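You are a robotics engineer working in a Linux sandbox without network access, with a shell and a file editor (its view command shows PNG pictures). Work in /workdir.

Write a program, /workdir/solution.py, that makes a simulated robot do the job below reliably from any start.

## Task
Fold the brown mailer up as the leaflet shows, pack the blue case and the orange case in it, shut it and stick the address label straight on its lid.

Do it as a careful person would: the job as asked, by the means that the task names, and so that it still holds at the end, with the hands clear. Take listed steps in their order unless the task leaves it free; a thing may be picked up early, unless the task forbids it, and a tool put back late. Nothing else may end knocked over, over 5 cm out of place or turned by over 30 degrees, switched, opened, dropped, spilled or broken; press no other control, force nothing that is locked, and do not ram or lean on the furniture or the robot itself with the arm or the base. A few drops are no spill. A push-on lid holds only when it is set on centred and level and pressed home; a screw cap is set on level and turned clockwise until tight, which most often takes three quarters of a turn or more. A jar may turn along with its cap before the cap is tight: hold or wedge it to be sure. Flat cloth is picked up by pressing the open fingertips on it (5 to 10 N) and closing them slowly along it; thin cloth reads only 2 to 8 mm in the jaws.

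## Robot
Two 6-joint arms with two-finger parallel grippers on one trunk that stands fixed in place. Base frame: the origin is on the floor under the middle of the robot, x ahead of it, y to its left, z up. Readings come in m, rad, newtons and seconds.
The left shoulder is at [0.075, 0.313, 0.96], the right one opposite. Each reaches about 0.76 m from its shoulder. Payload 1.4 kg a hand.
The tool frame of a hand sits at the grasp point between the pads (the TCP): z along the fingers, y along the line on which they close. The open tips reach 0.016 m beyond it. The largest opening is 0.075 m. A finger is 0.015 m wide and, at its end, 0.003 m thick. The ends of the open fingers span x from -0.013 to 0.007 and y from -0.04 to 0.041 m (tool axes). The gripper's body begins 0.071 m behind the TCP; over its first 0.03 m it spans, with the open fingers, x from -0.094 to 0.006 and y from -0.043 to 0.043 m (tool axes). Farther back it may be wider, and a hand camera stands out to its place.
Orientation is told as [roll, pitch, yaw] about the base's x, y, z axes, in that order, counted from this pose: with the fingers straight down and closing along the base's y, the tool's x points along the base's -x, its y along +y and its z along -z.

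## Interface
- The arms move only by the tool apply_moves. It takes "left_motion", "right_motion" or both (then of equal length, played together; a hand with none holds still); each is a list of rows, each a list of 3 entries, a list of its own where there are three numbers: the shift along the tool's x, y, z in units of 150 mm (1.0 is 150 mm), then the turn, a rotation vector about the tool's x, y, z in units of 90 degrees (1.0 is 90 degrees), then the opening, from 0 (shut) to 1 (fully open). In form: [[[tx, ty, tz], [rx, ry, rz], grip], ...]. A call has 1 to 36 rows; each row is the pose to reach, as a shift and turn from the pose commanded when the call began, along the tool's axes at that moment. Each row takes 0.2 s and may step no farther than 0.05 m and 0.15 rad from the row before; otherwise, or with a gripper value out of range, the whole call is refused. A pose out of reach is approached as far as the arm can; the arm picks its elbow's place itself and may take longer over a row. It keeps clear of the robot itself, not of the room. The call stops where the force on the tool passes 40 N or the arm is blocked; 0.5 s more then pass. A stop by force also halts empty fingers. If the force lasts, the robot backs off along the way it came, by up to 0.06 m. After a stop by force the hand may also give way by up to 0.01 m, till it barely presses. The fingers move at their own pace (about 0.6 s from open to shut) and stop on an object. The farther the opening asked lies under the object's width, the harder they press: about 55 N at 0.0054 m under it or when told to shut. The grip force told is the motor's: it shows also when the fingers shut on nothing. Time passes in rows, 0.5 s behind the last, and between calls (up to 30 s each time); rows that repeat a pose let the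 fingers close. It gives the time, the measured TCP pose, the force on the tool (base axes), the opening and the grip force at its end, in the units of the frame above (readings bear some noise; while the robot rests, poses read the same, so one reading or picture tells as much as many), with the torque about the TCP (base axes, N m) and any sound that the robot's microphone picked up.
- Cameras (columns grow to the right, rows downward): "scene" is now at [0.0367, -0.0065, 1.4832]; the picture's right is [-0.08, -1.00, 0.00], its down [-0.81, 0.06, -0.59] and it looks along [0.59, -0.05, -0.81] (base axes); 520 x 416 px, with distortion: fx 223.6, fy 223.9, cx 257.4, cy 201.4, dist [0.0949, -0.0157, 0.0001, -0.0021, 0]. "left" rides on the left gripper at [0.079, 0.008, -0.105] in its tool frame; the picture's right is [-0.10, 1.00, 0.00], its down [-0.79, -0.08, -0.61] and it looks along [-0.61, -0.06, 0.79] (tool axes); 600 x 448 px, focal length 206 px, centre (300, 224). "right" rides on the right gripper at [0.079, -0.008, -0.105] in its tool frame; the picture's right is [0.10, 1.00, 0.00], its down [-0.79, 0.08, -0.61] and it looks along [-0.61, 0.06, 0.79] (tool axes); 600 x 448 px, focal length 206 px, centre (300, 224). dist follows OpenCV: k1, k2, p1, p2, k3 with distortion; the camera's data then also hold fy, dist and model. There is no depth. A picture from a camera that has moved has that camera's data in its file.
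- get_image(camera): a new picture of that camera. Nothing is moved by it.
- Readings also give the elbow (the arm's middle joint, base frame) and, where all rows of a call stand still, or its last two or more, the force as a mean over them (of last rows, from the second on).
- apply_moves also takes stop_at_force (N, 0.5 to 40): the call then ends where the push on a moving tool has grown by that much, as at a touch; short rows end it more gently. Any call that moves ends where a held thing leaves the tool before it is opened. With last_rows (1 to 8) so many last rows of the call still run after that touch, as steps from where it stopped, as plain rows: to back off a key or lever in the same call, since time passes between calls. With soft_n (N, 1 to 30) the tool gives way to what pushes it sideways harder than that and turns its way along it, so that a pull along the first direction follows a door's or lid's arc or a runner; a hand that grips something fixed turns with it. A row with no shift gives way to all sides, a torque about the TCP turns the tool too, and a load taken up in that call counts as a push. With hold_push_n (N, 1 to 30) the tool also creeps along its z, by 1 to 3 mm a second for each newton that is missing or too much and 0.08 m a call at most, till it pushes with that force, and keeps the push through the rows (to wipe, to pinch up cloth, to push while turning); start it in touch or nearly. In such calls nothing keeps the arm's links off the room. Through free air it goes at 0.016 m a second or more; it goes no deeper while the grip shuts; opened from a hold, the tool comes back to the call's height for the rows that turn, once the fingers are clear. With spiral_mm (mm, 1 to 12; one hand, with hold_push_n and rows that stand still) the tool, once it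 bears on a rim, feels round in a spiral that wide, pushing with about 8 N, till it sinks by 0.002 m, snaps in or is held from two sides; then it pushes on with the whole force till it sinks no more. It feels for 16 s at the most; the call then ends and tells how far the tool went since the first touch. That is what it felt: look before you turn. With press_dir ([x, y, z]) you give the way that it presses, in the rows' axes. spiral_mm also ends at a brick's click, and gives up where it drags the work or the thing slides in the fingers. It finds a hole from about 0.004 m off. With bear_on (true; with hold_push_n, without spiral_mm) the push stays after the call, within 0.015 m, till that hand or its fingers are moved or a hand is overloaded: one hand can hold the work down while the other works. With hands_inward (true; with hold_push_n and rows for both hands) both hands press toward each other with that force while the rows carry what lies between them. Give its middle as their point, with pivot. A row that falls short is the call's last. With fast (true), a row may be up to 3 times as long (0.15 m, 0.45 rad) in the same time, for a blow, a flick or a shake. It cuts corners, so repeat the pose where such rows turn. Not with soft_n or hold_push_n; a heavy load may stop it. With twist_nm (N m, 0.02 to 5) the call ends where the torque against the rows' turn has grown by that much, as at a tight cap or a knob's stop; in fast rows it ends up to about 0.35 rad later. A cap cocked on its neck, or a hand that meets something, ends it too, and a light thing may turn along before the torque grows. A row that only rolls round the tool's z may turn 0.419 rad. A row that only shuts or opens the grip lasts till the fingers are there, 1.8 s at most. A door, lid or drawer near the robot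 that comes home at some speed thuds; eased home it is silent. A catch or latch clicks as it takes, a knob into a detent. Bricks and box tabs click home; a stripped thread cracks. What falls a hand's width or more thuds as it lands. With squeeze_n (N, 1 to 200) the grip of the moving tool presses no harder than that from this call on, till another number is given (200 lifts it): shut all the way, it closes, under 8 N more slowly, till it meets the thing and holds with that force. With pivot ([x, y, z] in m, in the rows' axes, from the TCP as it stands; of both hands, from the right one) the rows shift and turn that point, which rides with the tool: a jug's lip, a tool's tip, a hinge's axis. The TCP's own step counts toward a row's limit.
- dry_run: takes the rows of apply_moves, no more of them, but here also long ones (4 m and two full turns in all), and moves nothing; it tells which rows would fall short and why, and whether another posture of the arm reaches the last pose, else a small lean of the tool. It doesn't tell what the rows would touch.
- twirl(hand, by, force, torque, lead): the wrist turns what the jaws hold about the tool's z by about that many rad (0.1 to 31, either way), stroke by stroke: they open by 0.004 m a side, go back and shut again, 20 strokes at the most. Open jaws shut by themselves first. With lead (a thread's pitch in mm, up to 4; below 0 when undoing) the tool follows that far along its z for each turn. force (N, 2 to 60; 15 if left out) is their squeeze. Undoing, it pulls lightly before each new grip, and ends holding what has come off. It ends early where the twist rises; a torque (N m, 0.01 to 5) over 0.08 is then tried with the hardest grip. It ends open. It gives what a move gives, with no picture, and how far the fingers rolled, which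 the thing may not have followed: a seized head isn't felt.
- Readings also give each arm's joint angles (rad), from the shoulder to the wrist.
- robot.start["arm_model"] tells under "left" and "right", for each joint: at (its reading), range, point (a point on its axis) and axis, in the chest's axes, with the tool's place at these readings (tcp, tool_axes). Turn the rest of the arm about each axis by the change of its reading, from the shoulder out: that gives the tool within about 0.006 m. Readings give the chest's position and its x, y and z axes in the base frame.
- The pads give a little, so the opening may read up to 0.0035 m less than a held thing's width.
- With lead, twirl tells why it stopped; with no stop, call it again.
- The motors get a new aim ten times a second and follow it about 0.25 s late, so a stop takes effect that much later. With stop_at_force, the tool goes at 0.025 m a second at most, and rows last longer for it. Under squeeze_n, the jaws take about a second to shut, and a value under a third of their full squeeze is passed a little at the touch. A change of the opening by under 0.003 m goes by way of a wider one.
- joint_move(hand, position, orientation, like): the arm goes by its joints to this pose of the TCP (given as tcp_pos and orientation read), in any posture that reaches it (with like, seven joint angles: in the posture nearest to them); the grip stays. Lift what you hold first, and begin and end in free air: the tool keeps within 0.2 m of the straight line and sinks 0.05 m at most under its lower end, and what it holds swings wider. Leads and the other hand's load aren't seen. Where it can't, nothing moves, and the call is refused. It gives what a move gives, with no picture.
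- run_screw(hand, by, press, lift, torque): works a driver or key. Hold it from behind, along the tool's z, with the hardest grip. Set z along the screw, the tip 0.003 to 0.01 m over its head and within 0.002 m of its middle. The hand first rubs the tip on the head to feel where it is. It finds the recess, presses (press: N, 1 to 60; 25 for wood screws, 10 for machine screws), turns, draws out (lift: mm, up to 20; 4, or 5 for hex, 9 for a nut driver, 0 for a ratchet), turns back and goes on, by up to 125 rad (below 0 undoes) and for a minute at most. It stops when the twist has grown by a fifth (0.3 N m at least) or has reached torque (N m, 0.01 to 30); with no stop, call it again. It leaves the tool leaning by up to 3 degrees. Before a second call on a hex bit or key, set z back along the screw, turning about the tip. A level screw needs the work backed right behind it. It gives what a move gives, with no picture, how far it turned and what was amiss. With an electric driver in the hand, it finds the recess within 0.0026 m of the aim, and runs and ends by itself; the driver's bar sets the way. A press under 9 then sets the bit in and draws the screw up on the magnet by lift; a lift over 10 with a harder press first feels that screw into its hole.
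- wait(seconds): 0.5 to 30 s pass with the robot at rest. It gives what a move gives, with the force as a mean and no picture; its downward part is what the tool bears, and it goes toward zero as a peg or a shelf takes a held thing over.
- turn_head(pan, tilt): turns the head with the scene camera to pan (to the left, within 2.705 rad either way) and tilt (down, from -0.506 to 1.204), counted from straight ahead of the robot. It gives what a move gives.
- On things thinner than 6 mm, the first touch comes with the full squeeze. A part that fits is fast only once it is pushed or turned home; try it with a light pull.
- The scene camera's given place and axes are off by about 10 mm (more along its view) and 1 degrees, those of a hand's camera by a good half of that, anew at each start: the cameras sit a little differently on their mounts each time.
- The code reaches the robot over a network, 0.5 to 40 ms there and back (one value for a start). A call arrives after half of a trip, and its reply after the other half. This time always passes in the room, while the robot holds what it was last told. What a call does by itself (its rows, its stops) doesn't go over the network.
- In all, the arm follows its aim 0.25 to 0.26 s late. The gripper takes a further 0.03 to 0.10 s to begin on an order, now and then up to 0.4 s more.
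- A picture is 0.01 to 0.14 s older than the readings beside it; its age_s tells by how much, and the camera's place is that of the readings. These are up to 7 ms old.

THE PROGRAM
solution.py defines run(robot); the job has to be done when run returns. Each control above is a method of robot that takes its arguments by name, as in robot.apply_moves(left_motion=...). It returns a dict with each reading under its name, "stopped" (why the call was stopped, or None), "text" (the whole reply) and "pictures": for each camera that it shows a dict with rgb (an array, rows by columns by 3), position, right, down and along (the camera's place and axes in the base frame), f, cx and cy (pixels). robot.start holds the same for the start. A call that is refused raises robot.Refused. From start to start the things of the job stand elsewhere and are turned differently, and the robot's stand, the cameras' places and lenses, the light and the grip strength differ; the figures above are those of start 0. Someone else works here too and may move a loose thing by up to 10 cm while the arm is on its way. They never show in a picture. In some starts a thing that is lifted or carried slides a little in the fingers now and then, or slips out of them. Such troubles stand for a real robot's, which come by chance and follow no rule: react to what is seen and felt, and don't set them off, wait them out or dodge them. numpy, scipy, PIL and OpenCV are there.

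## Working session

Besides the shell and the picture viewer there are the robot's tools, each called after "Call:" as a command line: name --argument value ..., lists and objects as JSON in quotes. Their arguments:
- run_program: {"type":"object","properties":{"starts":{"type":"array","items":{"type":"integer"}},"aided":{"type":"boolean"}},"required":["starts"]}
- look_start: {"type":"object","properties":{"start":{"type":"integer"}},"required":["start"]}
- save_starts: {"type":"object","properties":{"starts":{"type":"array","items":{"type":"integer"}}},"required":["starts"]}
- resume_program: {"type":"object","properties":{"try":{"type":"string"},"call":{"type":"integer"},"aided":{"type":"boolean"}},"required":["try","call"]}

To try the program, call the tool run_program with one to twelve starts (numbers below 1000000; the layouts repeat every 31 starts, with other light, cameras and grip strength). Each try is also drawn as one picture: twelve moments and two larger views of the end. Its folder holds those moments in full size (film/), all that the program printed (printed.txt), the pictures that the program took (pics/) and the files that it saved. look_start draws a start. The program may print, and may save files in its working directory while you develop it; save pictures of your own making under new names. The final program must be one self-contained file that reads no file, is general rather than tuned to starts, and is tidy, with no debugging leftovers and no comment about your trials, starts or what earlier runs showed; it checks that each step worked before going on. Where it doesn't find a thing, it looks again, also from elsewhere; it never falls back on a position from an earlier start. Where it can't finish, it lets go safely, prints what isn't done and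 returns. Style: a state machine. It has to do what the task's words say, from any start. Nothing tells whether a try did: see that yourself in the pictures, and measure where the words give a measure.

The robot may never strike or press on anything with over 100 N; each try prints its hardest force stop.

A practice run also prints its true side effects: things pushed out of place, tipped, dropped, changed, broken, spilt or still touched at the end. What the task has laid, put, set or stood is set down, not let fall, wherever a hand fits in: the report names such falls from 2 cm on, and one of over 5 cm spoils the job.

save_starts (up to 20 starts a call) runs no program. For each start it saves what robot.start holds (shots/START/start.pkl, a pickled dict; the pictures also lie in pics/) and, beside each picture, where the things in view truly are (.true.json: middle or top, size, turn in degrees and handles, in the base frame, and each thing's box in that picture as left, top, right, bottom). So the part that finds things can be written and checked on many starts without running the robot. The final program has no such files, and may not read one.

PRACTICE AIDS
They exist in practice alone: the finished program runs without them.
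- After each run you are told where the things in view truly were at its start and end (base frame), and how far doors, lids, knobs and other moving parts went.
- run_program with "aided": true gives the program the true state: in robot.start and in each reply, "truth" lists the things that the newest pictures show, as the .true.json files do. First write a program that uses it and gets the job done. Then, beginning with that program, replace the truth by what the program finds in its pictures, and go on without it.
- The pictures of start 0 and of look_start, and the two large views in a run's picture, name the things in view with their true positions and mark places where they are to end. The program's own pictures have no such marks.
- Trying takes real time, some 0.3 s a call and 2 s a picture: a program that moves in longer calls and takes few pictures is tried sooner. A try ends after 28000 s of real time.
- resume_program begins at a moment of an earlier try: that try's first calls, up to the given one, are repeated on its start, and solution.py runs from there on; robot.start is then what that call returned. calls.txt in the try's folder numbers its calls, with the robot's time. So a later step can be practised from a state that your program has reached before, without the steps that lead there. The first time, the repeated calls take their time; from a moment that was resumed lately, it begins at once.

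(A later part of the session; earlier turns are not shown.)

```bash
cd /workdir; ls; ls src dev runs | head -100; cat src/a_geom.py src/b_rig.py
```

```text
__pycache__
dev
l
mk.sh
my
pics
runs
shots
solution.py
src
start0
dev:
base0.py
cal.py
cal2.py
kin0.py
lay.py
show.py
stiff.py
t1.py
t2.py
t3.py
t4.py
t5.py
t6.py
t7.py
t8.py
t9.py
view.py
x.py

runs:
002_start1
004_start13
005_start21
006_start21
007_start13
008_start13
008_start26
008_start7
009_start26
010_start13
011_start13
012_start13
013_start13
014_start13
015_start13
016_start13
017_start13
018_start13
019_start13
020_start13
021_start13
022_start13
023_start13
024_start13
025_start13
026_start13
027_start13
028_start13

src:
a_geom.py
b_rig.py
c_model.py
import cv2
import numpy as np
from scipy.ndimage import gaussian_filter1d
from scipy.optimize import least_squares
from scipy.spatial.transform import Rotation

# ---------------------------------------------------------------- geometry

TABLE = 0.74
HANDS = ("left", "right")
SIDE = {"left": 1, "right": -1}
OTHER = {"left": "right", "right": "left"}
DOWN = np.diag([-1.0, 1.0, -1.0])
EX, EY, EZ = np.eye(3)
DEG = np.pi / 180


def rot_x(a):
    c, s = np.cos(a), np.sin(a)
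    return np.array([[1, 0, 0], [0, c, -s], [0, s, c]])


def rot_y(a):
    c, s = np.cos(a), np.sin(a)
    return np.array([[c, 0, s], [0, 1, 0], [-s, 0, c]])


def rot_z(a):
    c, s = np.cos(a), np.sin(a)
    return np.array([[c, -s, 0], [s, c, 0], [0, 0, 1]])


def rot(vector):
    return cv2.Rodrigues(np.asarray(vector, float))[0]


def rotvec(R):
    return Rotation.from_matrix(R).as_rotvec()


def unit(v):
    v = np.asarray(v, float)
    return v / np.linalg.norm(v)


def wrap(a, period=2 * np.pi):
    return (a + period / 2) % period - period / 2


def aim(fingers, camera_side):
    """Tool axes with the fingers along one direction and the camera toward another."""
    z = unit(fingers)
    y = unit(np.cross(z, camera_side))
    return np.array([np.cross(y, z), y, z]).T


# ---------------------------------------------------------------- arm kinematics

Q_LOW = np.array([-2.583, -1.536, 0.45, -1.536, 0.035, -2.059])
Q_HIGH = np.array([3.019, 2.059, 3.054, 1.536, 3.107, 2.059])
UPPER, FORE, FORE_BEND = 0.264, np.hypot(0.245, 0.06), np.arctan2(0.06, 0.245)
WRIST = np.array([0.044, 0, 0.1663])


def shoulder(hand):
    return np.array([0.06, 0.3 * SIDE[hand], 0.96])


def joints_for(hand, p, R):
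    """Joint angles that give a tool pose, or None when it is out of reach."""
    s = SIDE[hand]
    w = p - R @ WRIST - shoulder(hand)
    pan = np.arctan2(w[1], w[0])
    M = rot_z(-pan) @ R @ DOWN
    pitch, lean, roll = np.arctan2(M[0, 2], M[2, 2]), -np.arcsin(M[1, 2]), np.arctan2(M[1, 0], M[1, 1])
    r, z = np.hypot(w[0], w[1]) - 0.02 + 0.074 * np.sin(pitch), w[2] + 0.074 * np.cos(pitch)
    c = (r * r + z * z - UPPER ** 2 - FORE ** 2) / (2 * UPPER * FORE)
    if abs(c) > 1:
        return None
    bend = np.arccos(c)
    q2 = np.arctan2(r, z) - np.arctan2(FORE * np.sin(bend), UPPER + FORE * np.cos(bend))
    q3 = bend + FORE_BEND
    return np.array([-s * pan, q2, q3, pitch - q2 - q3 + np.pi, np.pi / 2 + s * lean, s * roll])


def chain(hand, q):
    """Tool position and axes at some joint angles, with a point on each joint's axis and its direction."""
    s = SIDE[hand]
    R = rot_z(-s * q[0])
    points, axes = [shoulder(hand), shoulder(hand) + R @ [0.02, 0, 0]], [-s * EZ] + [R[:, 1]] * 3
    for angle, link in ((q[1], [0, 0, UPPER]), (q[2] - np.pi / 2, [0.245, 0, 0.06]), (q[3] - np.pi / 2, [0, 0, -0.074])):
        R = R @ rot_y(angle)
        points.append(points[-1] + R @ link)
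    axes.append(s * R[:, 0])
    R = R @ rot_x(s * (q[4] - np.pi / 2)) @ rot_z(s * q[5])
    axes.append(s * R[:, 2])
    return points[-1] + R @ DOWN @ WRIST, R @ DOWN, np.array(points + points[-1:]), np.array(axes)


def joint_margin(hand, p, R):
    q = joints_for(hand, p, R)
    return -1.0 if q is None else min((q - Q_LOW).min(), (Q_HIGH - q).min())


# ---------------------------------------------------------------- moving the arms

OPENING = 0.075
TIP = 0.016
STIFFNESS = np.array([80.0, 80.0, 80.0, 11.0, 10.0, 10.0])
FRICTION_LAG = np.array([3.0, 7.5, 6.0, 4.5, 4.5, 4.5]) * 1e-3


class Trouble(Exception):
    """A step could not be done."""


class Way:
    """A waypoint: true tool position and axes, the opening, and the force that the fingertips are to exert."""

    def __init__(self, p, R, grip, push=(0, 0, 0)):
        self.p, self.R, self.grip, self.push = np.array(p, float), R, grip, np.array(push, float)

    def but(self, shift=(0, 0, 0), grip=None, push=None):
        return Way(self.p + shift, self.R, self.grip if grip is None else grip, self.push if push is None else push)

    def toward(self, other, t):
        return Way(self.p + (other.p - self.p) * t, self.R @ rot(rotvec(self.R.T @ other.R) * t),
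                   self.grip + (other.grip - self.grip) * t, self.push + (other.push - self.push) * t)


def at_tip(point, R, grip=0.0, finger=0, push=(0, 0, 0)):
    """The waypoint that puts the end of a finger (+1, -1; 0 for their middle) at a point."""
    return Way(point - R @ [0, finger * grip * OPENING / 2, TIP], R, grip, push)


class Arm:
    """One arm: what it was last told, and how its readings map to where it truly is."""

    def __init__(self, hand, reply):
        self.hand = hand
        self.offsets, self.shift = np.zeros(6), np.zeros(3)
        self.mount_p, self.mount_R = np.zeros(3), np.eye(3)
        self.trend = np.zeros(6)
        self.update(reply)
        self.resync(self.gap / OPENING)

    def update(self, reply):
        h = self.hand
        self.read = (np.array(reply[h + "_tcp_pos"], float),
                     Rotation.from_euler("xyz", reply[h + "_orientation"]).as_matrix() @ DOWN)
        self.force = np.array(reply[h + "_wrist_force"], float)
        self.gap = float(reply[h + "_finger_gap"])

    def resync(self, grip):
        self.told = self.read
        self.goal = Way(*self.pose, min(grip, 1.0))
        self.last_q = joints_for(self.hand, *self.read)

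    @property
    def pose(self):
        q = joints_for(self.hand, *self.read)
        if q is None:
            return self.read
        p, R = chain(self.hand, q + self.offsets)[:2]
        return p + self.shift, R

    def tip(self, finger=0):
        p, R = self.pose
        return p + R @ [0, finger * self.gap / 2, TIP]

    def order(self, way):
        """The pose to command for a waypoint, allowing for the joints' offsets, softness and friction."""
        q = joints_for(self.hand, way.p - self.shift, way.R)
        if q is None:
            raise Trouble("a pose is out of the %s arm's reach" % self.hand)
        p, R, points, axes = chain(self.hand, q)
        torque = np.sum(axes * np.cross(p + R[:, 2] * TIP - points, way.push), 1)
        q = q - self.offsets + torque / STIFFNESS
        if self.last_q is not None:
            self.trend = np.clip(self.trend + (q - self.last_q) / FRICTION_LAG, -1, 1)
        self.last_q = q
        return chain(self.hand, q + self.trend * FRICTION_LAG)[:2]


class Rig:
    """Both arms and the cameras."""

    def __init__(self, robot):
        self.robot = robot
        self.reply = robot.start
        self.arms = {h: Arm(h, robot.start) for h in HANDS}

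    def __getitem__(self, hand):
        return self.arms[hand]

    def take(self, reply):
        self.reply = reply
        for arm in self.arms.values():
            arm.update(reply)

    def move(self, paths, step=0.035, turn=0.11, rest=0, **options):
        """Lead one or both hands through waypoints, in step with each other. Tells whether they got there."""
        paths = {h: path if isinstance(path, list) else [path] for h, path in paths.items()}
        last = {h: self[h].goal for h in paths}
        ways = []
        for i in range(max(map(len, paths.values()))):
            goal = {h: path[min(i, len(path) - 1)] for h, path in paths.items()}
            n = max(max(np.linalg.norm(goal[h].p - last[h].p) / step, np.linalg.norm(rotvec(last[h].R.T @ goal[h].R)) / turn,
                        np.linalg.norm(goal[h].push - last[h].push) / 4) for h in paths)
            n = max(1, int(np.ceil(n - 1e-6)))
            ways += [{h: last[h].toward(goal[h], k / n) for h in paths} for k in range(1, n + 1)]
            last = goal
        rows, before = [], {h: Way(*self[h].told, self[h].goal.grip) for h in paths}
        for way in ways + ways[-1:] * rest:
            row = {h: Way(*self[h].order(way[h]), way[h].grip) for h in paths}
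            n = max(max(np.linalg.norm(row[h].p - before[h].p) / 0.049,
                        np.linalg.norm(rotvec(before[h].R.T @ row[h].R)) / 0.148) for h in paths)
            n = max(1, int(np.ceil(n)))
            rows += [{h: before[h].toward(row[h], k / n) for h in paths} for k in range(1, n + 1)]
            before = row
        for first in range(0, len(rows), 36):
            if not self._play(rows[first:first + 36], options):
                return False
        for h in paths:
            self[h].goal = last[h]
        return True

    def _play(self, rows, options):
        motion = {}
        for h in rows[0]:
            p, R = self[h].told
            motion[h + "_motion"] = [[(R.T @ (row[h].p - p) / 0.15).tolist(), (rotvec(R.T @ row[h].R) / (np.pi / 2)).tolist(),
                                      float(np.clip(row[h].grip, 0, 1))] for row in rows]
        self.take(self.robot.apply_moves(**motion, **options))
        text = self.reply["text"]
        done = self.reply["stopped"] is None and "out of reach" not in text and "robot's body" not in text
        for h, row in rows[-1].items():
            if done:
                self[h].told = row.p, row.R
            else:
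                self[h].resync(row.grip)
        return done
```

```bash
cd /workdir; cat src/c_model.py dev/x.py; cat mk.sh l
```

```text
# ---------------------------------------------------------------- shapes of the mailer and the arms

CARD = 0.003
FLOOR_X, FLOOR_Y, EAR_X, WALL = 83.3, 49.4, 80.0, 55.2
LID_X, LID_Y, FLAP_Y = 72.0, 104.7, 200.2


def both_ways(half):
    return half + [(-x, y) for x, y in half[::-1] if x]


def panel_table():
    """Each panel: its parent, a point and the axis of its crease, and its outline in the flat blank (mm)."""
    panels = {
        "floor": (None, (0, 0), EX, both_ways([(FLOOR_X, -FLOOR_Y), (FLOOR_X, FLOOR_Y)])),
        "front": ("floor", (0, -FLOOR_Y), -EX, both_ways([(0, -93.5), (8, -97), (12, -104), (80, -104), (80, -FLOOR_Y)])),
        "back": ("floor", (0, FLOOR_Y), EX, both_ways([(80, FLOOR_Y), (80, LID_Y)])),
        "lid": ("back", (0, LID_Y), EX, both_ways([(LID_X, LID_Y), (LID_X, FLAP_Y)])),
        "flap": ("lid", (0, FLAP_Y), EX, both_ways([(67.3, FLAP_Y), (67.3, 225), (64.5, 237), (57, 245), (45, 248)]))}
    ear = [(80, 52.7), (120, 52.7), (124.3, 57), (124.3, 87), (100, 101), (80, 102.5)]
    at_sides = {
        "front ear": ("front", EAR_X, [(x, -y) for x, y in ear[::-1]]),
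        "back ear": ("back", EAR_X, ear),
        "outer": ("floor", FLOOR_X, [(FLOOR_X, -51.2), (138.5, -51.2), (138.5, 51.2), (FLOOR_X, 51.2)]),
        "top": ("outer", 138.5, [(138.5, -47), (145, -47), (145, 47), (138.5, 47)]),
        "inner": ("top", 145, [(145, -46.7), (198.3, -44), (198.3, -9), (201, -9), (201, 9), (198.3, 9), (198.3, 44), (145, 46.7)]),
        "wing": ("lid", LID_X, [(72, 107), (80, 108), (90, 113.5), (105, 128.5), (117, 147), (117, 176.5), (72, 193)])}
    for hand in HANDS:
        s = -SIDE[hand]
        for name, (parent, crease, outline) in at_sides.items():
            parent = parent if parent in panels else hand + " " + parent
            panels[hand + " " + name] = (parent, (s * crease, 0), -s * EY, [(s * x, y) for x, y in outline[::s]])
    return {name: (parent, np.array([*point, 500 * CARD]) / 1000, axis, np.array([[x, y, 500 * CARD] for x, y in outline]) / 1000)
            for name, (parent, point, axis, outline) in panels.items()}


PANELS = panel_table()


class Mailer:
    """Where the mailer is and how far each crease is folded. Its x runs to its right side, its y to the lid."""

    def __init__(self, x, y, yaw, folds=None):
        self.x, self.y, self.yaw = x, y, yaw
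        self.folds = dict.fromkeys(PANELS, 0.0) | (folds or {})

    @property
    def middle(self):
        return np.array([self.x, self.y, TABLE])

    def at(self, x, y, z):
        """A point given in the mailer's own millimetres."""
        return self.middle + self.way(x, y, z) / 1000

    def way(self, x, y, z):
        return rot_z(self.yaw) @ np.array([x, y, z], float)

    def aim(self, fingers, camera_side):
        return rot_z(self.yaw) @ aim(fingers, camera_side)

    def own(self, point):
        return (point - self.middle) @ rot_z(self.yaw) * 1000

    def folded(self, folds):
        return Mailer(self.x, self.y, self.yaw, self.folds | folds)

    def frames(self):
        """For each panel the turn and shift that take it from the flat blank to its place in the room."""
        frames = {None: (rot_z(self.yaw), self.middle)}
        for name, (parent, point, axis, _) in PANELS.items():
            R, t = frames[parent]
            turn = rot(axis * self.folds[name])
            frames[name] = R @ turn, t + R @ (point - turn @ point)
        del frames[None]
        return frames

    def outlines(self):
        return {name: PANELS[name][3] @ R.T + t for name, (R, t) in self.frames().items()}


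def polygon_distance(points, outline):
    """Distance of plane points from a polygon, below zero inside it."""
    a, d = outline[None, :, :2], (np.roll(outline, -1, 0) - outline)[None, :, :2]
    w = points[:, None, :2] - a
    t = np.clip(np.sum(w * d, 2) / np.sum(d * d, 2), 0, 1)
    distance = np.linalg.norm(w - t[..., None] * d, axis=2).min(1)
    crossing = ((w[..., 1] < 0) != (w[..., 1] < d[..., 1])) & (w[..., 0] < w[..., 1] * d[..., 0] / (d[..., 1] + 1e-12))
    return np.where(crossing.sum(1) % 2, -distance, distance)


def finger_balls():
    """Balls (x, y, z, radius) that fill one finger, with its pad in the plane y = 0."""
    balls = []
    for z, flare in ((14.5, -7), (11, -11), (6, -16), (0, -21), (-8, -28), (-18, -37), (-30, -49), (-44, -66), (-60, -90)):
        r = min(1.5 + 0.13 * (14.5 - z), 11)
        balls += [(x, r, z, r) for x in np.linspace(flare + r, 6 - r, 2 + int((6 - flare) / (2 * r + 2)))]
    return np.array(balls + [(x, 11, -78, 13) for x in np.linspace(-81, -7, 4)]) / 1000


FINGER_BALLS = finger_balls()
HAND_BALLS = np.array([(x, y, -86, 16) for x in (-78, -55, -32, -10) for y in (-28, -9, 9, 28)]
                      + [(-44, 0, z, 31) for z in (-112, -135, -160, -185)]
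                      + [(x, 0, -105, 12) for x in (0, 20, 40, 60)] + [(82, 0, -115, 27)]) / 1000


def arm_balls(hand, way):
    """Balls that fill an arm at a waypoint, or None when it is out of reach."""
    q = joints_for(hand, way.p, way.R)
    if q is None:
        return None
    finger = FINGER_BALLS + [0, way.grip * OPENING / 2, 0, 0]
    balls = np.vstack([finger, finger * [1, -1, 1, 1], HAND_BALLS])
    balls[:, :3] = balls[:, :3] @ way.R.T + way.p
    points, axes = chain(hand, q)[2:]
    outward = SIDE[hand] * axes[4]
    links = [(*(points[4] + outward * d), 0.033) for d in (0.04, 0.065)] + [(*(points[3] + points[4]) / 2 + outward * 0.035, 0.036)]
    links += [(*(points[3] + (points[2] - points[3]) * t), 0.042 + 0.015 * t) for t in np.linspace(0, 1, 8)]
    return np.vstack([balls, links])


def gap_between(a, b):
    return (np.linalg.norm(a[:, None, :3] - b[None, :, :3], axis=2) - a[:, 3:] - b[:, 3]).min()


# ---- dev helpers
import pickle
np.set_printoptions(precision=1,suppress=True,linewidth=220)
LOG=open('log.txt','a')
def log(*a): print(*a,file=LOG,flush=True)
def true_mailer(r):
    f={}; m=None
    for t in r.get('truth',[]):
        if 'now' in t and 'mailer' in t['name']:
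            n=t['name'][13:].replace('wall top','top').replace(' wall','').replace('lid wing','wing').replace('lid tuck flap','flap').replace('tuck ','').replace('lid flap','flap'); f[n]=t['now']*DEG
        if t['name']=='brown mailer': m=t
    if m is None: return None
    M=Mailer(m['centre'][0],m['centre'][1],m['yaw']*DEG,f); M.z=m['centre'][2]-0.741; M.tilt=m['tilt']; M.seen=f; return M
short=lambda n:''.join(w[0] for w in n.split()) if ' ' in n else n
class X(Rig):
    def __init__(s,robot,cal=None):
        super().__init__(robot); s.L=[]; s.m=None
        if cal:
            for h in HANDS:
                x=np.array(cal[h]); a=s[h]; a.offsets,a.shift,a.mount_p,a.mount_R=x[:6],x[6:9],x[9:12],rot(x[12:15]); a.resync(a.goal.grip)
    def take(s,r):
        super().take(r); s.L.append(r)
        for l in r['text'].split('\n'):
            if (':' not in l or any(k in l for k in('reach','sound','heard','click','stop'))) and 'so far' not in l: log('   >>',l[:230])
    def pic(s,c):
        r=s.robot.get_image(camera=c); s.L.append(r); return r['pictures'][c]
    def see(s):
        s.m=true_mailer(s.L[-1]); return s.m
    def rep(s,tag,h=None,finger=0):
        M=true_mailer(s.L[-1]); m=s.m; o=[tag]
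        if h: a=s[h]; o+=[h[0],'tip',m.own(a.tip(finger)),'lag',m.own(a.pose[0])-m.own(a.goal.p),'F',(a.force@rot_z(m.yaw)).round(),'g%.0f'%(a.gap*1000)]
        if M: o+=[' '.join('%s %.0f'%(short(k),v/DEG) if abs(v)>8*DEG else '%s %.1f'%(short(k),v/DEG) for k,v in sorted(M.seen.items()) if abs(v)>1.5*DEG or short(k) in s.watch),'| m %.0f %.0f %.0f'%(*m.own(M.middle)[:2],wrap(M.yaw-m.yaw)/DEG),'z%.0f t%d'%(M.z*1000,M.tilt) if M.tilt or M.z>0.0015 else '']
        B=[arm_balls(k,Way(*s[k].pose,s[k].gap/OPENING)) for k in HANDS]
        if all(x is not None for x in B) and gap_between(*B)<0.02: o.append('HANDS %.0f'%(gap_between(*B)*1000))
        log(*o)
    watch=()
    def park(s):
        s.travel({h:Way([0.3,0.42*SIDE[h],1.0],DOWN,1.0) for h in HANDS})
    def travel(s,goals,n=12):
        paths={}
        for h,w in goals.items():
            a=s[h].goal; q0,q1=joints_for(h,a.p,a.R),joints_for(h,w.p,w.R)
            if q1 is None or joint_margin(h,w.p,w.R)<0: log('UNREACHABLE',h,w.p*1000,q1)
            n=int(max(np.linalg.norm(w.p-a.p)/0.03,abs(q1-q0).max()/0.09))+1
            paths[h]=[Way(*chain(h,q0+(q1-q0)*t)[:2],a.grip+(w.grip-a.grip)*t) for t in np.linspace(0,1,n+1)[1:]]
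        return s.move(paths,step=0.045,turn=0.14)
    def keep(s,name):
        pickle.dump({h:s[h].__dict__|{'goal':s[h].goal.__dict__} for h in HANDS}|{'m':(s.m.x,s.m.y,s.m.yaw,s.m.folds)},open(name+'.pkl','wb'))
        log('kept',name,'t',s.reply['time'])
    def restore(s,path):
        d=pickle.load(open(path,'rb')); s.m=Mailer(*d['m']); s.L.append(s.robot.start)
        for h in HANDS:
            s[h].__dict__.update(d[h]); s[h].goal=Way(**d[h]['goal'])
CAL={
13 : {'left': [-0.01341, -0.00435, 0.01973, -0.08834, -0.01949, 0.02271, -0.01828, -0.00077, 0.00343, -0.00102, -0.00514, -0.00043, 0.00178, 0.0021, 0.00702], 'right': [0.01374, 0.00751, -0.00225, -0.00973, 0.02368, -0.03102, -0.0014, -0.00084, 0.00358, 0.00233, -0.00568, -0.0125, -0.00222, -0.00245, 0.00243]} ,
26 : {'left': [-0.00039, 0.00156, 0.00638, -0.02354, 0.00656, -0.01602, -0.00381, 0.00096, 0.00055, -0.00261, -0.00337, 0.00038, -0.00731, -0.01059, -0.00729], 'right': [0.00598, 0.00073, 0.00699, -0.05113, 0.03329, 0.0428, -0.01007, 0.00103, 0.00346, -0.00158, 0.00299, 0.0092, 3e-05, -0.00954, -0.01232]} ,
7 : {'left': [-0.00855, -0.00104, 0.01366, -0.03072, -0.00226, 0.01915, -0.00601, -0.00146, 0.00286, -0.00479, -0.00495, 0.00958, 7e-05, -0.01451, -0.00249], 'right': [0.00426, 0.0061, -0.00251, -0.04505, 0.02008, 0.00428, -0.01015, -6e-05, 0.00068, -0.01244, 0.00529, 0.0188, 0.00578, -0.0007, 0.00324]} ,
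}

def lean(beta,toward):
    """finger direction when the wrist leans by beta (deg) toward an azimuth (deg)"""
    return [-np.sin(beta*DEG)*np.cos(toward*DEG),-np.sin(beta*DEG)*np.sin(toward*DEG),-np.cos(beta*DEG)]
def drag(b,to,pts=None,R=None,F=6):
    m=b.see(); a=wrap(to[2]*DEG-m.yaw); mid=Mailer(0,0,m.yaw+a/2)
    pts=pts or {h:mid.own(mid.middle+[0,0.088*SIDE[h],0])[:2] for h in HANDS}
    R=R or {h:aim(lean(25,SIDE[h]*125),[-1,0,0]) for h in HANDS}
    at=lambda h,k,z=3:Mailer(m.x+(to[0]-m.x)*k,m.y+(to[1]-m.y)*k,m.yaw+a*k).at(*pts[h],z)
    W=lambda h,k,z=3,F=0,mu=0:at_tip(at(h,k,z),R[h],0,push=mu*F*unit(at(h,k+.01)-at(h,k))-F*EZ)
    b.travel({h:W(h,0,70) for h in HANDS}); b.move({h:[W(h,0,8),W(h,0,3,F)] for h in HANDS},step=0.015)
    n=int(max(np.linalg.norm(at(h,1)-at(h,0)) for h in HANDS)/0.012)+1
    b.move({h:[W(h,k,3,F,0.62) for k in np.linspace(0,1.04,n+1)] for h in HANDS},rest=1)
    b.move({h:[W(h,1.04,3,F),W(h,1.04),W(h,1.04,70)] for h in HANDS}); m=b.see(); log('dragged',to,m.x,m.y,m.yaw/DEG)
def hold(b,h,x,y,R,F=18,g=0.0,z=3):
    w=at_tip(b.m.at(x,y,z),R,g)
    b.travel({h:w.but([0,0,.07])}); b.move({h:[w.but([0,0,.012]),w.but([0,0,.004]),w,w.but(push=[0,0,-F])]},step=0.02); b.rep('hold',h); b.see()
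def unhold(b,h,up=0.08):
    w=b[h].goal.but(push=[0,0,0]); b.move({h:[w,w.but([0,0,up])]})
def ear_way(m,h,wall,th,ph,r,psi,gam,g,off=0,y=74,N=0,T=0,down=0):
    """outer pad's end at r along the ear (off below its middle plane); tool plane at psi"""
    s=-SIDE[h]; k=1 if wall=='back' else -1; ear='%s %s ear'%(h,wall)
    Re,t=m.folded({wall:th*DEG,ear:ph*DEG}).frames()[ear]; Rp=m.folded({wall:th*DEG,ear:psi*DEG}).frames()[ear][0]
    c,n=np.cos(gam*DEG),np.sin(gam*DEG); R=Rp@aim([-s*c,-k*n,0],[s*n,-k*c,0]); f=-np.sign(R[:,1]@Rp[:,2])
    w=at_tip(Re@(np.array([s*(80+r),k*y,1.5-off])/1000)+t,R,g,f,push=Re@[-s*N,0,T]-down*EZ); w.f=f; return w
#!/bin/bash
# experiment build: library + dev helpers + stdin
cd /workdir; cat src/a_geom.py src/b_rig.py src/c_model.py dev/x.py - > solution.py; python -m py_compile solution.py
#!/bin/bash
cat $(ls -d /workdir/runs/*|tail -1)/log.txt | cut -c1-260
```

View /workdir/start0/pics/000_scene.png

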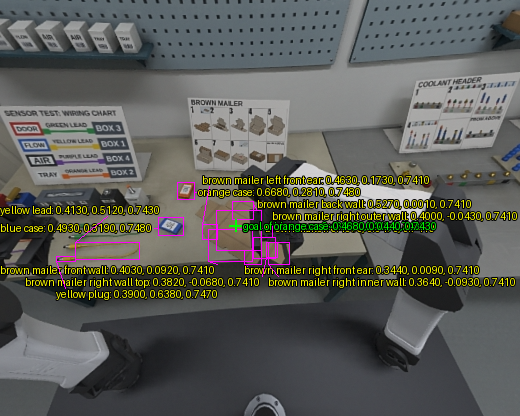

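```bash
cd /workdir; cat dev/view.py dev/show.py; ls my | head -50; tail -60 runs/022_start13/solution.py; cat runs/022_start13/log.txt | cut -c1-220
```

```text
# offline views and clearances of planned poses
import sys,os; sys.path.insert(0,'/workdir')
exec(open('/workdir/src/a_geom.py').read()+open('/workdir/src/b_rig.py').read()+open('/workdir/src/c_model.py').read())
np.set_printoptions(precision=1,suppress=True,linewidth=220)
def clear(m,h,w,other=None,lim=8):
    B=arm_balls(h,w)
    if B is None: return 'UNREACH'
    o=['jm %.2f'%joint_margin(h,w.p,w.R)]; n=2*len(FINGER_BALLS)
    part=lambda i:('tip' if FINGER_BALLS[i%len(FINGER_BALLS),2]>0.013 else 'fing%d'%(FINGER_BALLS[i%len(FINGER_BALLS),2]*1000)) if i<n else 'body' if i<n+16 else 'wrist' if i<n+20 else 'cam' if i<n+25 else 'arm'
    for name,(R,t) in m.frames().items():
        L=(B[:,:3]-t)@R; d=(np.hypot(np.maximum(polygon_distance(L,PANELS[name][3]),0),np.maximum(abs(L[:,2]-CARD/2)-CARD/2,0))-B[:,3])*1000
        if d.min()<lim: o.append('%s:%s %.0f'%(name,part(d.argmin()),d.min()))
    d=(B[:,2]-B[:,3]-TABLE)*1000; d[:n][np.tile(FINGER_BALLS[:,2]>-0.001,2)]=99
    if d.min()<lim: o.append('table:%s %.0f'%(part(d.argmin()),d.min()))
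    if other is not None:
        C=arm_balls(OTHER[h],other); o.append('other %.0f'%(gap_between(B,C)*1000) if C is not None else 'other UNREACH')
    return ', '.join(o)
def draw(m,ways,views=((0,90),(90,0),(0,0)),size=330,span=0.5):
    ims=[]
    for az,el in views:   # az: viewer's direction about the mailer, 0 = from its front
        Q=rot_z(m.yaw+az*DEG)@rot_x(-el*DEG); im=np.full((size,size,3),255,np.uint8); c=m.middle+[0,0,0.12 if el<60 else 0]; items=[]
        pr=lambda P:np.c_[((P-c)@Q)[:,0]/span*size+size/2,size/2-((P-c)@Q)[:,2]/span*size,((P-c)@Q)[:,1]]
        for name,P in m.outlines().items(): u=pr(P); items.append((u[:,2].mean(),u,None))
        for h,w in ways.items():
            B=arm_balls(h,w)
            if B is None: continue
            for u,r in zip(pr(B[:,:3]),B[:,3]): items.append((u[2],u,(r,h)))
        for _,u,k in sorted(items,key=lambda a:-a[0]):
            if k is None: cv2.fillPoly(im,[np.int32(u[:,:2]*8)],(130,180,220),cv2.LINE_AA,3); cv2.polylines(im,[np.int32(u[:,:2]*8)],True,(30,60,110),1,cv2.LINE_AA,3)
            else: cv2.circle(im,tuple(np.int32(u[:2]*8)),int(k[0]/span*size*8),(200,120,60) if k[1]=='left' else (60,150,60),1,cv2.LINE_AA,3)
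        ims.append(im)
    return np.hstack(ims)
def D(**k): return {n.replace('_',' '):v*DEG for n,v in k.items()}
_x=open('/workdir/dev/x.py').read(); exec(_x[_x.index('def lean'):])
def keepout(h,w):
    B=arm_balls(h,w)
    if B is None: return ''
    B=B[B[:,2]-B[:,3]<0.87]; d=(B[:,0]-B[:,3]).min()-0.16
    return ' KEEPOUT %.0f'%(d*1000) if d<0.01 else ''
def keep_d(h,w):
    B=arm_balls(h,w)
    if B is None: return -999
    B=B[B[:,2]-B[:,3]<0.87]; return ((B[:,0]-B[:,3]).min()-0.16)*1000 if len(B) else 999
import sys,glob,cv2,numpy as np,os
# usage: show.py runprefix [names...|last N] ; hand pictures turned upright
d=sorted(glob.glob(f'/workdir/runs/{int(sys.argv[1]):03d}_*'))[0]
fs=sorted(glob.glob(d+'/pics/*.png'))
a=sys.argv[2:]
if a[0]=='last': fs=fs[-int(a[1]):]
elif a[0]=='film': fs=sorted(glob.glob(d+'/film/*.png'))
else: fs=[f for n in a for f in fs if int(os.path.basename(f).split('_')[0])==int(n)]
ims=[]
for f in fs:
    im=cv2.imread(f)
    if 'scene' in f or 'film' in f:
        h,w=im.shape[:2]; im=cv2.resize(im[int(h*.27):int(h*.27)+int(w*.44*448/600),int(w*.28):int(w*.72)],(600,448),interpolation=cv2.INTER_CUBIC)
    else: im=cv2.rotate(im,cv2.ROTATE_180)
    cv2.putText(im,os.path.basename(f)[:-4],(3,18),0,0.6,(0,255,0),2); ims.append(im)
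n=2 if len(ims) in(2,4) else min(3,len(ims))
while len(ims)%n: ims.append(ims[0]*0)
o=np.vstack([np.hstack(ims[i:i+n]) for i in range(0,len(ims),n)])
if o.shape[1]>1500: o=cv2.resize(o,None,fx=0.8,fy=0.8,interpolation=cv2.INTER_AREA)
cv2.imwrite('/workdir/my/a.png',o)
a.png
b.png
cal_13.pkl
cal_26.pkl
cal_7.pkl
fit_008_start13.pkl
fit_008_start26.pkl
fit_008_start7.pkl
mosaic.png
scenes0.png
scenes1.png
scenes2.png
scenes3.png
    def frame(s):
        m=angles(s.L[-1])['m']; s.o=np.array([m[0][0],m[0][1],TABLE]); s.Q=rot_z(m[1]*DEG)
    def P(s,x,y,z): return s.o+s.Q@np.array([x,y,z])/1000
    def A(s,z,x): return s.Q@aim(z,x)
    def V(s,x,y,z): return s.Q@np.array([x,y,z],float)
    def loc(s,p): return s.Q.T@(p-s.o)*1000
    def rep(s,tag,h,finger=0,keys=None):
        a=s[h]; A=angles(s.L[-1]); p=a.goal.p
        log(tag,h[0],'tip',s.loc(a.tip(finger)),'lag',s.Q.T@(a.pose[0]-p)*1000,'F',s.Q.T@a.force,'gap %.1f'%(a.gap*1000),' '.join('%s %.0f'%(k,v) if abs(v)>5 else '%s %.1f'%(k,v) for k,v in sorted(A.items()) if k!='m' and abs(v)>0.25),'m',s.loc(np.array(A['m'][0])) if 'm' in A else '',A.get('m',[0])[1:])
    def park(s):
        s.move({h:Way([0.3,0.42*SIDE[h],1.0],DOWN,1.0) for h in HANDS})
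    def save(s):
        pickle.dump(s.L,open('log.pkl','wb'))
CAL={
13 : {'left': [-0.01341, -0.00435, 0.01973, -0.08834, -0.01949, 0.02271, -0.01828, -0.00077, 0.00343, -0.00102, -0.00514, -0.00043, 0.00178, 0.0021, 0.00702], 'right': [0.01374, 0.00751, -0.00225, -0.00973, 0.02368, -0.03102, -0.0014, -0.00084, 0.00358, 0.00233, -0.00568, -0.0125, -0.00222, -0.00245, 0.00243]} ,
26 : {'left': [-0.00039, 0.00156, 0.00638, -0.02354, 0.00656, -0.01602, -0.00381, 0.00096, 0.00055, -0.00261, -0.00337, 0.00038, -0.00731, -0.01059, -0.00729], 'right': [0.00598, 0.00073, 0.00699, -0.05113, 0.03329, 0.0428, -0.01007, 0.00103, 0.00346, -0.00158, 0.00299, 0.0092, 3e-05, -0.00954, -0.01232]} ,
7 : {'left': [-0.00855, -0.00104, 0.01366, -0.03072, -0.00226, 0.01915, -0.00601, -0.00146, 0.00286, -0.00479, -0.00495, 0.00958, 7e-05, -0.01451, -0.00249], 'right': [0.00426, 0.0061, -0.00251, -0.04505, 0.02008, 0.00428, -0.01015, -6e-05, 0.00068, -0.01244, 0.00529, 0.0188, 0.00578, -0.0007, 0.00324]} ,
}
def holder(b,h,x,y,R,F=20,z=3,g=0.0):
    w=at_tip(b.P(x,y,z),R,g)
    b.move({h:w.but([0,0,.04])}); b.move({h:w.but([0,0,.005])},step=0.01)
    b.move({h:[w,w.but(push=[0,0,-F])]},step=0.005); b.rep('hold',h); b.frame()
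def keep(b,name='rig.pkl'):
    pickle.dump({h:b[h].__dict__|{'goal':b[h].goal.__dict__} for h in HANDS}|{'o':b.o,'Q':b.Q},open(name,'wb'))
def restore(b,path):
    d=pickle.load(open(path,'rb')); b.o,b.Q=d['o'],d['Q']
    for h in HANDS:
        b[h].__dict__.update(d[h]); b[h].goal=Way(**d[h]['goal'])
def scoop_side(b,h):
    s=-SIDE[h]; f=-s
    def W(th,r,beta,off=0,g=0.6,N=0,down=0):
        t=th*DEG
        R=b.A([-s*np.sin(beta*DEG),0,-np.cos(beta*DEG)],[0,-1,0])
        return at_tip(b.P(s*(83+r*np.cos(t)+off*np.sin(t)),24,1.5+r*np.sin(t)-off*np.cos(t)),R,g,f,push=b.V(-s*N*np.cos(t),0,-N*np.sin(t)-down))
    mv=lambda *w,**k: b.move({h:list(w)},**k)
    B=10
    mv(W(0,121,B,-60)); mv(W(0,121,B,-6),step=0.01); mv(W(0,121,B,0,down=1.5),W(0,114,B,0,N=4,down=2),step=0.003)
    mv(W(0,114,B,N=3),W(8,114,B,N=3),step=0.005); b.rep('up',h,f)
    mv(W(3,114,B,N=2),W(3,122,B),step=0.003); b.rep('released',h,f)
    B=40
    mv(W(3,128,B)); mv(W(0,124,B,down=1.5),W(0,112,B,0,N=3,down=2),step=0.003); b.rep('in',h,f)
    mv(*[W(th,r,B,2) for th,r,B in ((3,110,45),(6,104,50),(10,98,55),(15,85,55),(20,60,55),(30,45,55),(45,42,45),(60,42,30))],step=0.008); b.rep('raised',h,f)
    return W
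def run(robot):
    b=X(robot,CAL[13]); b.park(); b.pic('scene'); b.frame()
    holder(b,'left',-15,32,b.A([0.8,0.0,-1],[-1,-1,0]),18)
    def W(th,r,beta,off=0,g=0.7,N=0,down=0,x=28):
        t=th*DEG
        R=b.A([0,np.sin(beta*DEG),-np.cos(beta*DEG)],[1,0,0])
        return at_tip(b.P(x,-49.4-r*np.cos(t)-off*np.sin(t),1.5+r*np.sin(t)-off*np.cos(t)),R,g,f,push=b.V(0,N*np.cos(t),-N*np.sin(t)-down))
    f=-1
    mv=lambda *w,**k: b.move({'right':list(w)},**k)
    for B0,follow,N in ((7,1,3),(7,1,6),(7,0.5,4),(7,0,3)):
        log('B0',B0,follow,N)
        mv(W(0,60,B0,-30)); mv(W(0,60,B0,-6),step=0.01); mv(W(0,60,B0,0,down=2),W(0,54,B0,0,N=6,down=3),W(0,54,B0,0,N=N,down=3),step=0.003); b.rep('in','right',f)
        for th in (6,11,16,21,26):
            mv(W(th,54,B0-follow*th,1,N=N,down=-th*0.07),step=0.003); b.rep('arc %d'%th,'right',f)
        mv(W(12,54,B0-follow*12,N=N),W(12,64,B0),step=0.003); b.rep('released','right',f)
        mv(W(40,64,B0),W(40,45,B0)); mv(W(0,45,B0,down=5),rest=10); mv(W(30,50,B0)); b.rep('flattened','right',f)
    b.save()
hold l tip [-17.9  29.2   2.9] lag [-2.7 -2.8  0. ] F [-1.8 -0.2 20.5] gap 0.0  m [0. 0. 1.] (-88.0, 0)
B0 7 1 3
in r tip [  30.3 -107.7    1.7] lag [ 2.2 -4.4  0.3] F [-0.6 -2.9  3.9] gap 52.8  m [0. 0. 1.] (-88.0, 0)
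arc 6 r tip [  30.5 -107.6    4.6] lag [ 2.4 -4.2 -1.2] F [ 1.2 -4.4  0.8] gap 52.6 fw 2.4 m [0. 0. 1.] (-88.0, 0)
arc 11 r tip [  30.6 -107.5    8.1] lag [ 2.3 -4.7 -2.3] F [ 0.9 -3.6 -1.2] gap 52.7 fw 6 m [0. 0. 1.] (-88.0, 0)
arc 16 r tip [ 25.6 -89.7  15.5] lag [-2.2 11.1 -0.6] F [ 0.5 -1.4 -0.4] gap 52.8 fw 0.3 m [0. 0. 1.] (-88.0, 0)
arc 21 r tip [ 23.8 -81.4  22.5] lag [-3.7 17.2  1.1] F [ 0.4 -0.5  0.7] gap 52.8 fw 0.3 m [0. 0. 1.] (-88.0, 0)
arc 26 r tip [ 24.1 -81.   24.8] lag [-3.3 15.9 -0.6] F [ 0.3 -2.3  0.1] gap 52.8 fw 0.3 m [0. 0. 1.] (-88.0, 0)
released r tip [  28.7 -112.4   14.8] lag [ 0.8 -0.5  0.1] F [0.4 0.5 0.8] gap 52.8 fw 0.3 m [0. 0. 1.] (-88.0, 0)
flattened r tip [ 28.1 -91.9  28.4] lag [0.1 0.6 1.7] F [ 1.6 -1.4  0.1] gap 52.8  m [0. 0. 1.] (-88.0, 0)
B0 7 1 6
in r tip [  31.  -106.     1.6] lag [ 2.7 -2.5  0. ] F [ 0.7 -7.7  3.1] gap 52.1  m [0. 1. 1.] (-88.0, 0)
arc 6 r tip [  31.3 -105.8    4. ] lag [ 3.1 -2.4 -1.9] F [ 0.5 -6.4 -0.7] gap 52.5 fw 1.7 m [0. 1. 1.] (-88.0, 0)
arc 11 r tip [  31.7 -105.4    7.2] lag [ 3.5 -2.7 -3.4] F [ 1.3 -5.7 -1. ] gap 52.6 fw 4.7 m [0. 1. 1.] (-88.0, 0)
arc 16 r tip [  32.4 -104.6   11.1] lag [ 4.2 -2.7 -4.1] F [ 2.5 -6.7 -0.4] gap 52.5 fw 8 m [0.1 2.  1. ] (-87.0, 0)
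arc 21 r tip [ 24.3 -73.4  17.5] lag [-3.1 24.8 -4.3] F [ 0.9 -0.   0.3] gap 52.9  m [0.1 3.  1. ] (-87.0, 0)
   >> the right forearm leant on something, up to 4 N
arc 26 r tip [ 22.  -65.8  25.6] lag [-4.8 29.7 -1.2] F [ 1.3 -2.2 -0.1] gap 52.9  m [0.1 3.  1. ] (-87.0, 0)
released r tip [  27.8 -112.9   13.4] lag [-0.1 -1.1 -1.5] F [-0.5  0.1 -0.6] gap 52.9  m [0.1 3.  1. ] (-87.0, 0)
flattened r tip [ 28.5 -90.9  29. ] lag [0.3 1.5 2.1] F [ 0.7 -0.7 -1.4] gap 52.9  m [0.1 3.  1. ] (-87.0, 0)
B0 7 0.5 4
in r tip [  28.5 -104.7    1.6] lag [ 0.5 -1.5 -0.1] F [-0.3 -2.8  3.2] gap 52.6  m [0.1 3.  1. ] (-87.0, 0)
arc 6 r tip [  28.4 -104.     5.6] lag [ 0.6 -0.8 -0.6] F [ 1.7 -4.1 -0.5] gap 52.6 fw 3.5 m [0.1 3.  1. ] (-87.0, 0)
arc 11 r tip [  28.2 -103.7    8.3] lag [ 0.3 -1.4 -2.6] F [ 0.3 -3.3 -0.8] gap 52.8 fw 6 m [0.1 3.  1. ] (-87.0, 0)
arc 16 r tip [ 25.6 -85.5  16.8] lag [-2.3 15.  -0.1] F [ 0.8  0.5 -1. ] gap 53.0  m [0.1 3.  1. ] (-87.0, 0)
arc 21 r tip [ 21.8 -75.8  25.5] lag [-5.7 22.6  3.2] F [ 2.2 -2.3  1. ] gap 53.0  m [0.1 3.  1. ] (-87.0, 0)
arc 26 r tip [ 22.7 -73.9  29.5] lag [-4.9 22.6  2.9] F [ 0.3 -0.3 -0.1] gap 53.0  m [0.1 3.  1. ] (-87.0, 0)
released r tip [  29.2 -111.9   14.5] lag [ 1.3 -0.3 -0.5] F [-0.9  0.9 -0.9] gap 53.0  m [0.1 3.  1. ] (-87.0, 0)
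   >> stops so far: 1, the hardest at 40 N
   >> stopped in row 3 (right hand): the force on the tool passed its limit at 40 N (the readings are from after the stop); the commanded pose is now the measured one
   >> stops so far: 1, the hardest at 40 N
flattened r tip [ 26.7 -92.2  26.7] lag [-1.3  0.2  0.2] F [-0.  -0.2 -0.3] gap 53.0  m [1.1 3.  2. ] (-87.0, 0)
B0 7 0 3
   >> stops so far: 1, the hardest at 40 N
   >> stops so far: 1, the hardest at 40 N
   >> stops so far: 1, the hardest at 40 N
in r tip [ 23.3 -88.1   4.2] lag [-4.5 14.4  1.2] F [-1.4  1.3  2.5] gap 52.9  m [ 1.3 10.   2. ] (-84.0, 0)
   >> stops so far: 1, the hardest at 40 N
arc 6 r tip [ 22.  -86.   13.9] lag [-5.8 16.4  5.9] F [-0.3  0.8 -0.5] gap 52.6  m [ 1.3 10.   2. ] (-84.0, 0)
   >> stops so far: 1, the hardest at 40 N
arc 11 r tip [ 21.4 -85.1  18.7] lag [-6.4 16.7  5.9] F [ 0.1 -0.4 -0.9] gap 52.6  m [ 1.3 10.   2. ] (-84.0, 0)
   >> stops so far: 1, the hardest at 40 N
arc 16 r tip [ 22.  -83.7  22.7] lag [-5.9 17.1  5.3] F [ 0.6 -1.  -0.3] gap 52.6  m [ 1.3 10.   2. ] (-84.0, 0)
   >> stops so far: 1, the hardest at 40 N
arc 21 r tip [ 22.5 -81.8  28.3] lag [-5.3 17.6  6.5] F [-0.5  1.1 -0.3] gap 52.6  m [ 1.3 10.   2. ] (-84.0, 0)
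   >> stops so far: 1, the hardest at 40 N
arc 26 r tip [ 23.5 -81.5  31.9] lag [-4.4 16.1  5.8] F [-0.2  0.5 -0.9] gap 52.6  m [ 1.3 10.   2. ] (-84.0, 0)
   >> stops so far: 1, the hardest at 40 N
released r tip [  28.6 -111.7   14.1] lag [ 0.6  0.3 -0.6] F [-0.3  0.8  1.6] gap 52.6  m [ 1.3 10.   2. ] (-84.0, 0)
   >> stops so far: 1, the hardest at 40 N
   >> stops so far: 1, the hardest at 40 N
   >> stops so far: 1, the hardest at 40 N
flattened r tip [ 28.4 -90.1  28.3] lag [0.3 2.5 1.6] F [-1.4  1.2  0.2] gap 52.6  m [ 1.3 10.   2. ] (-84.0, 0)
```

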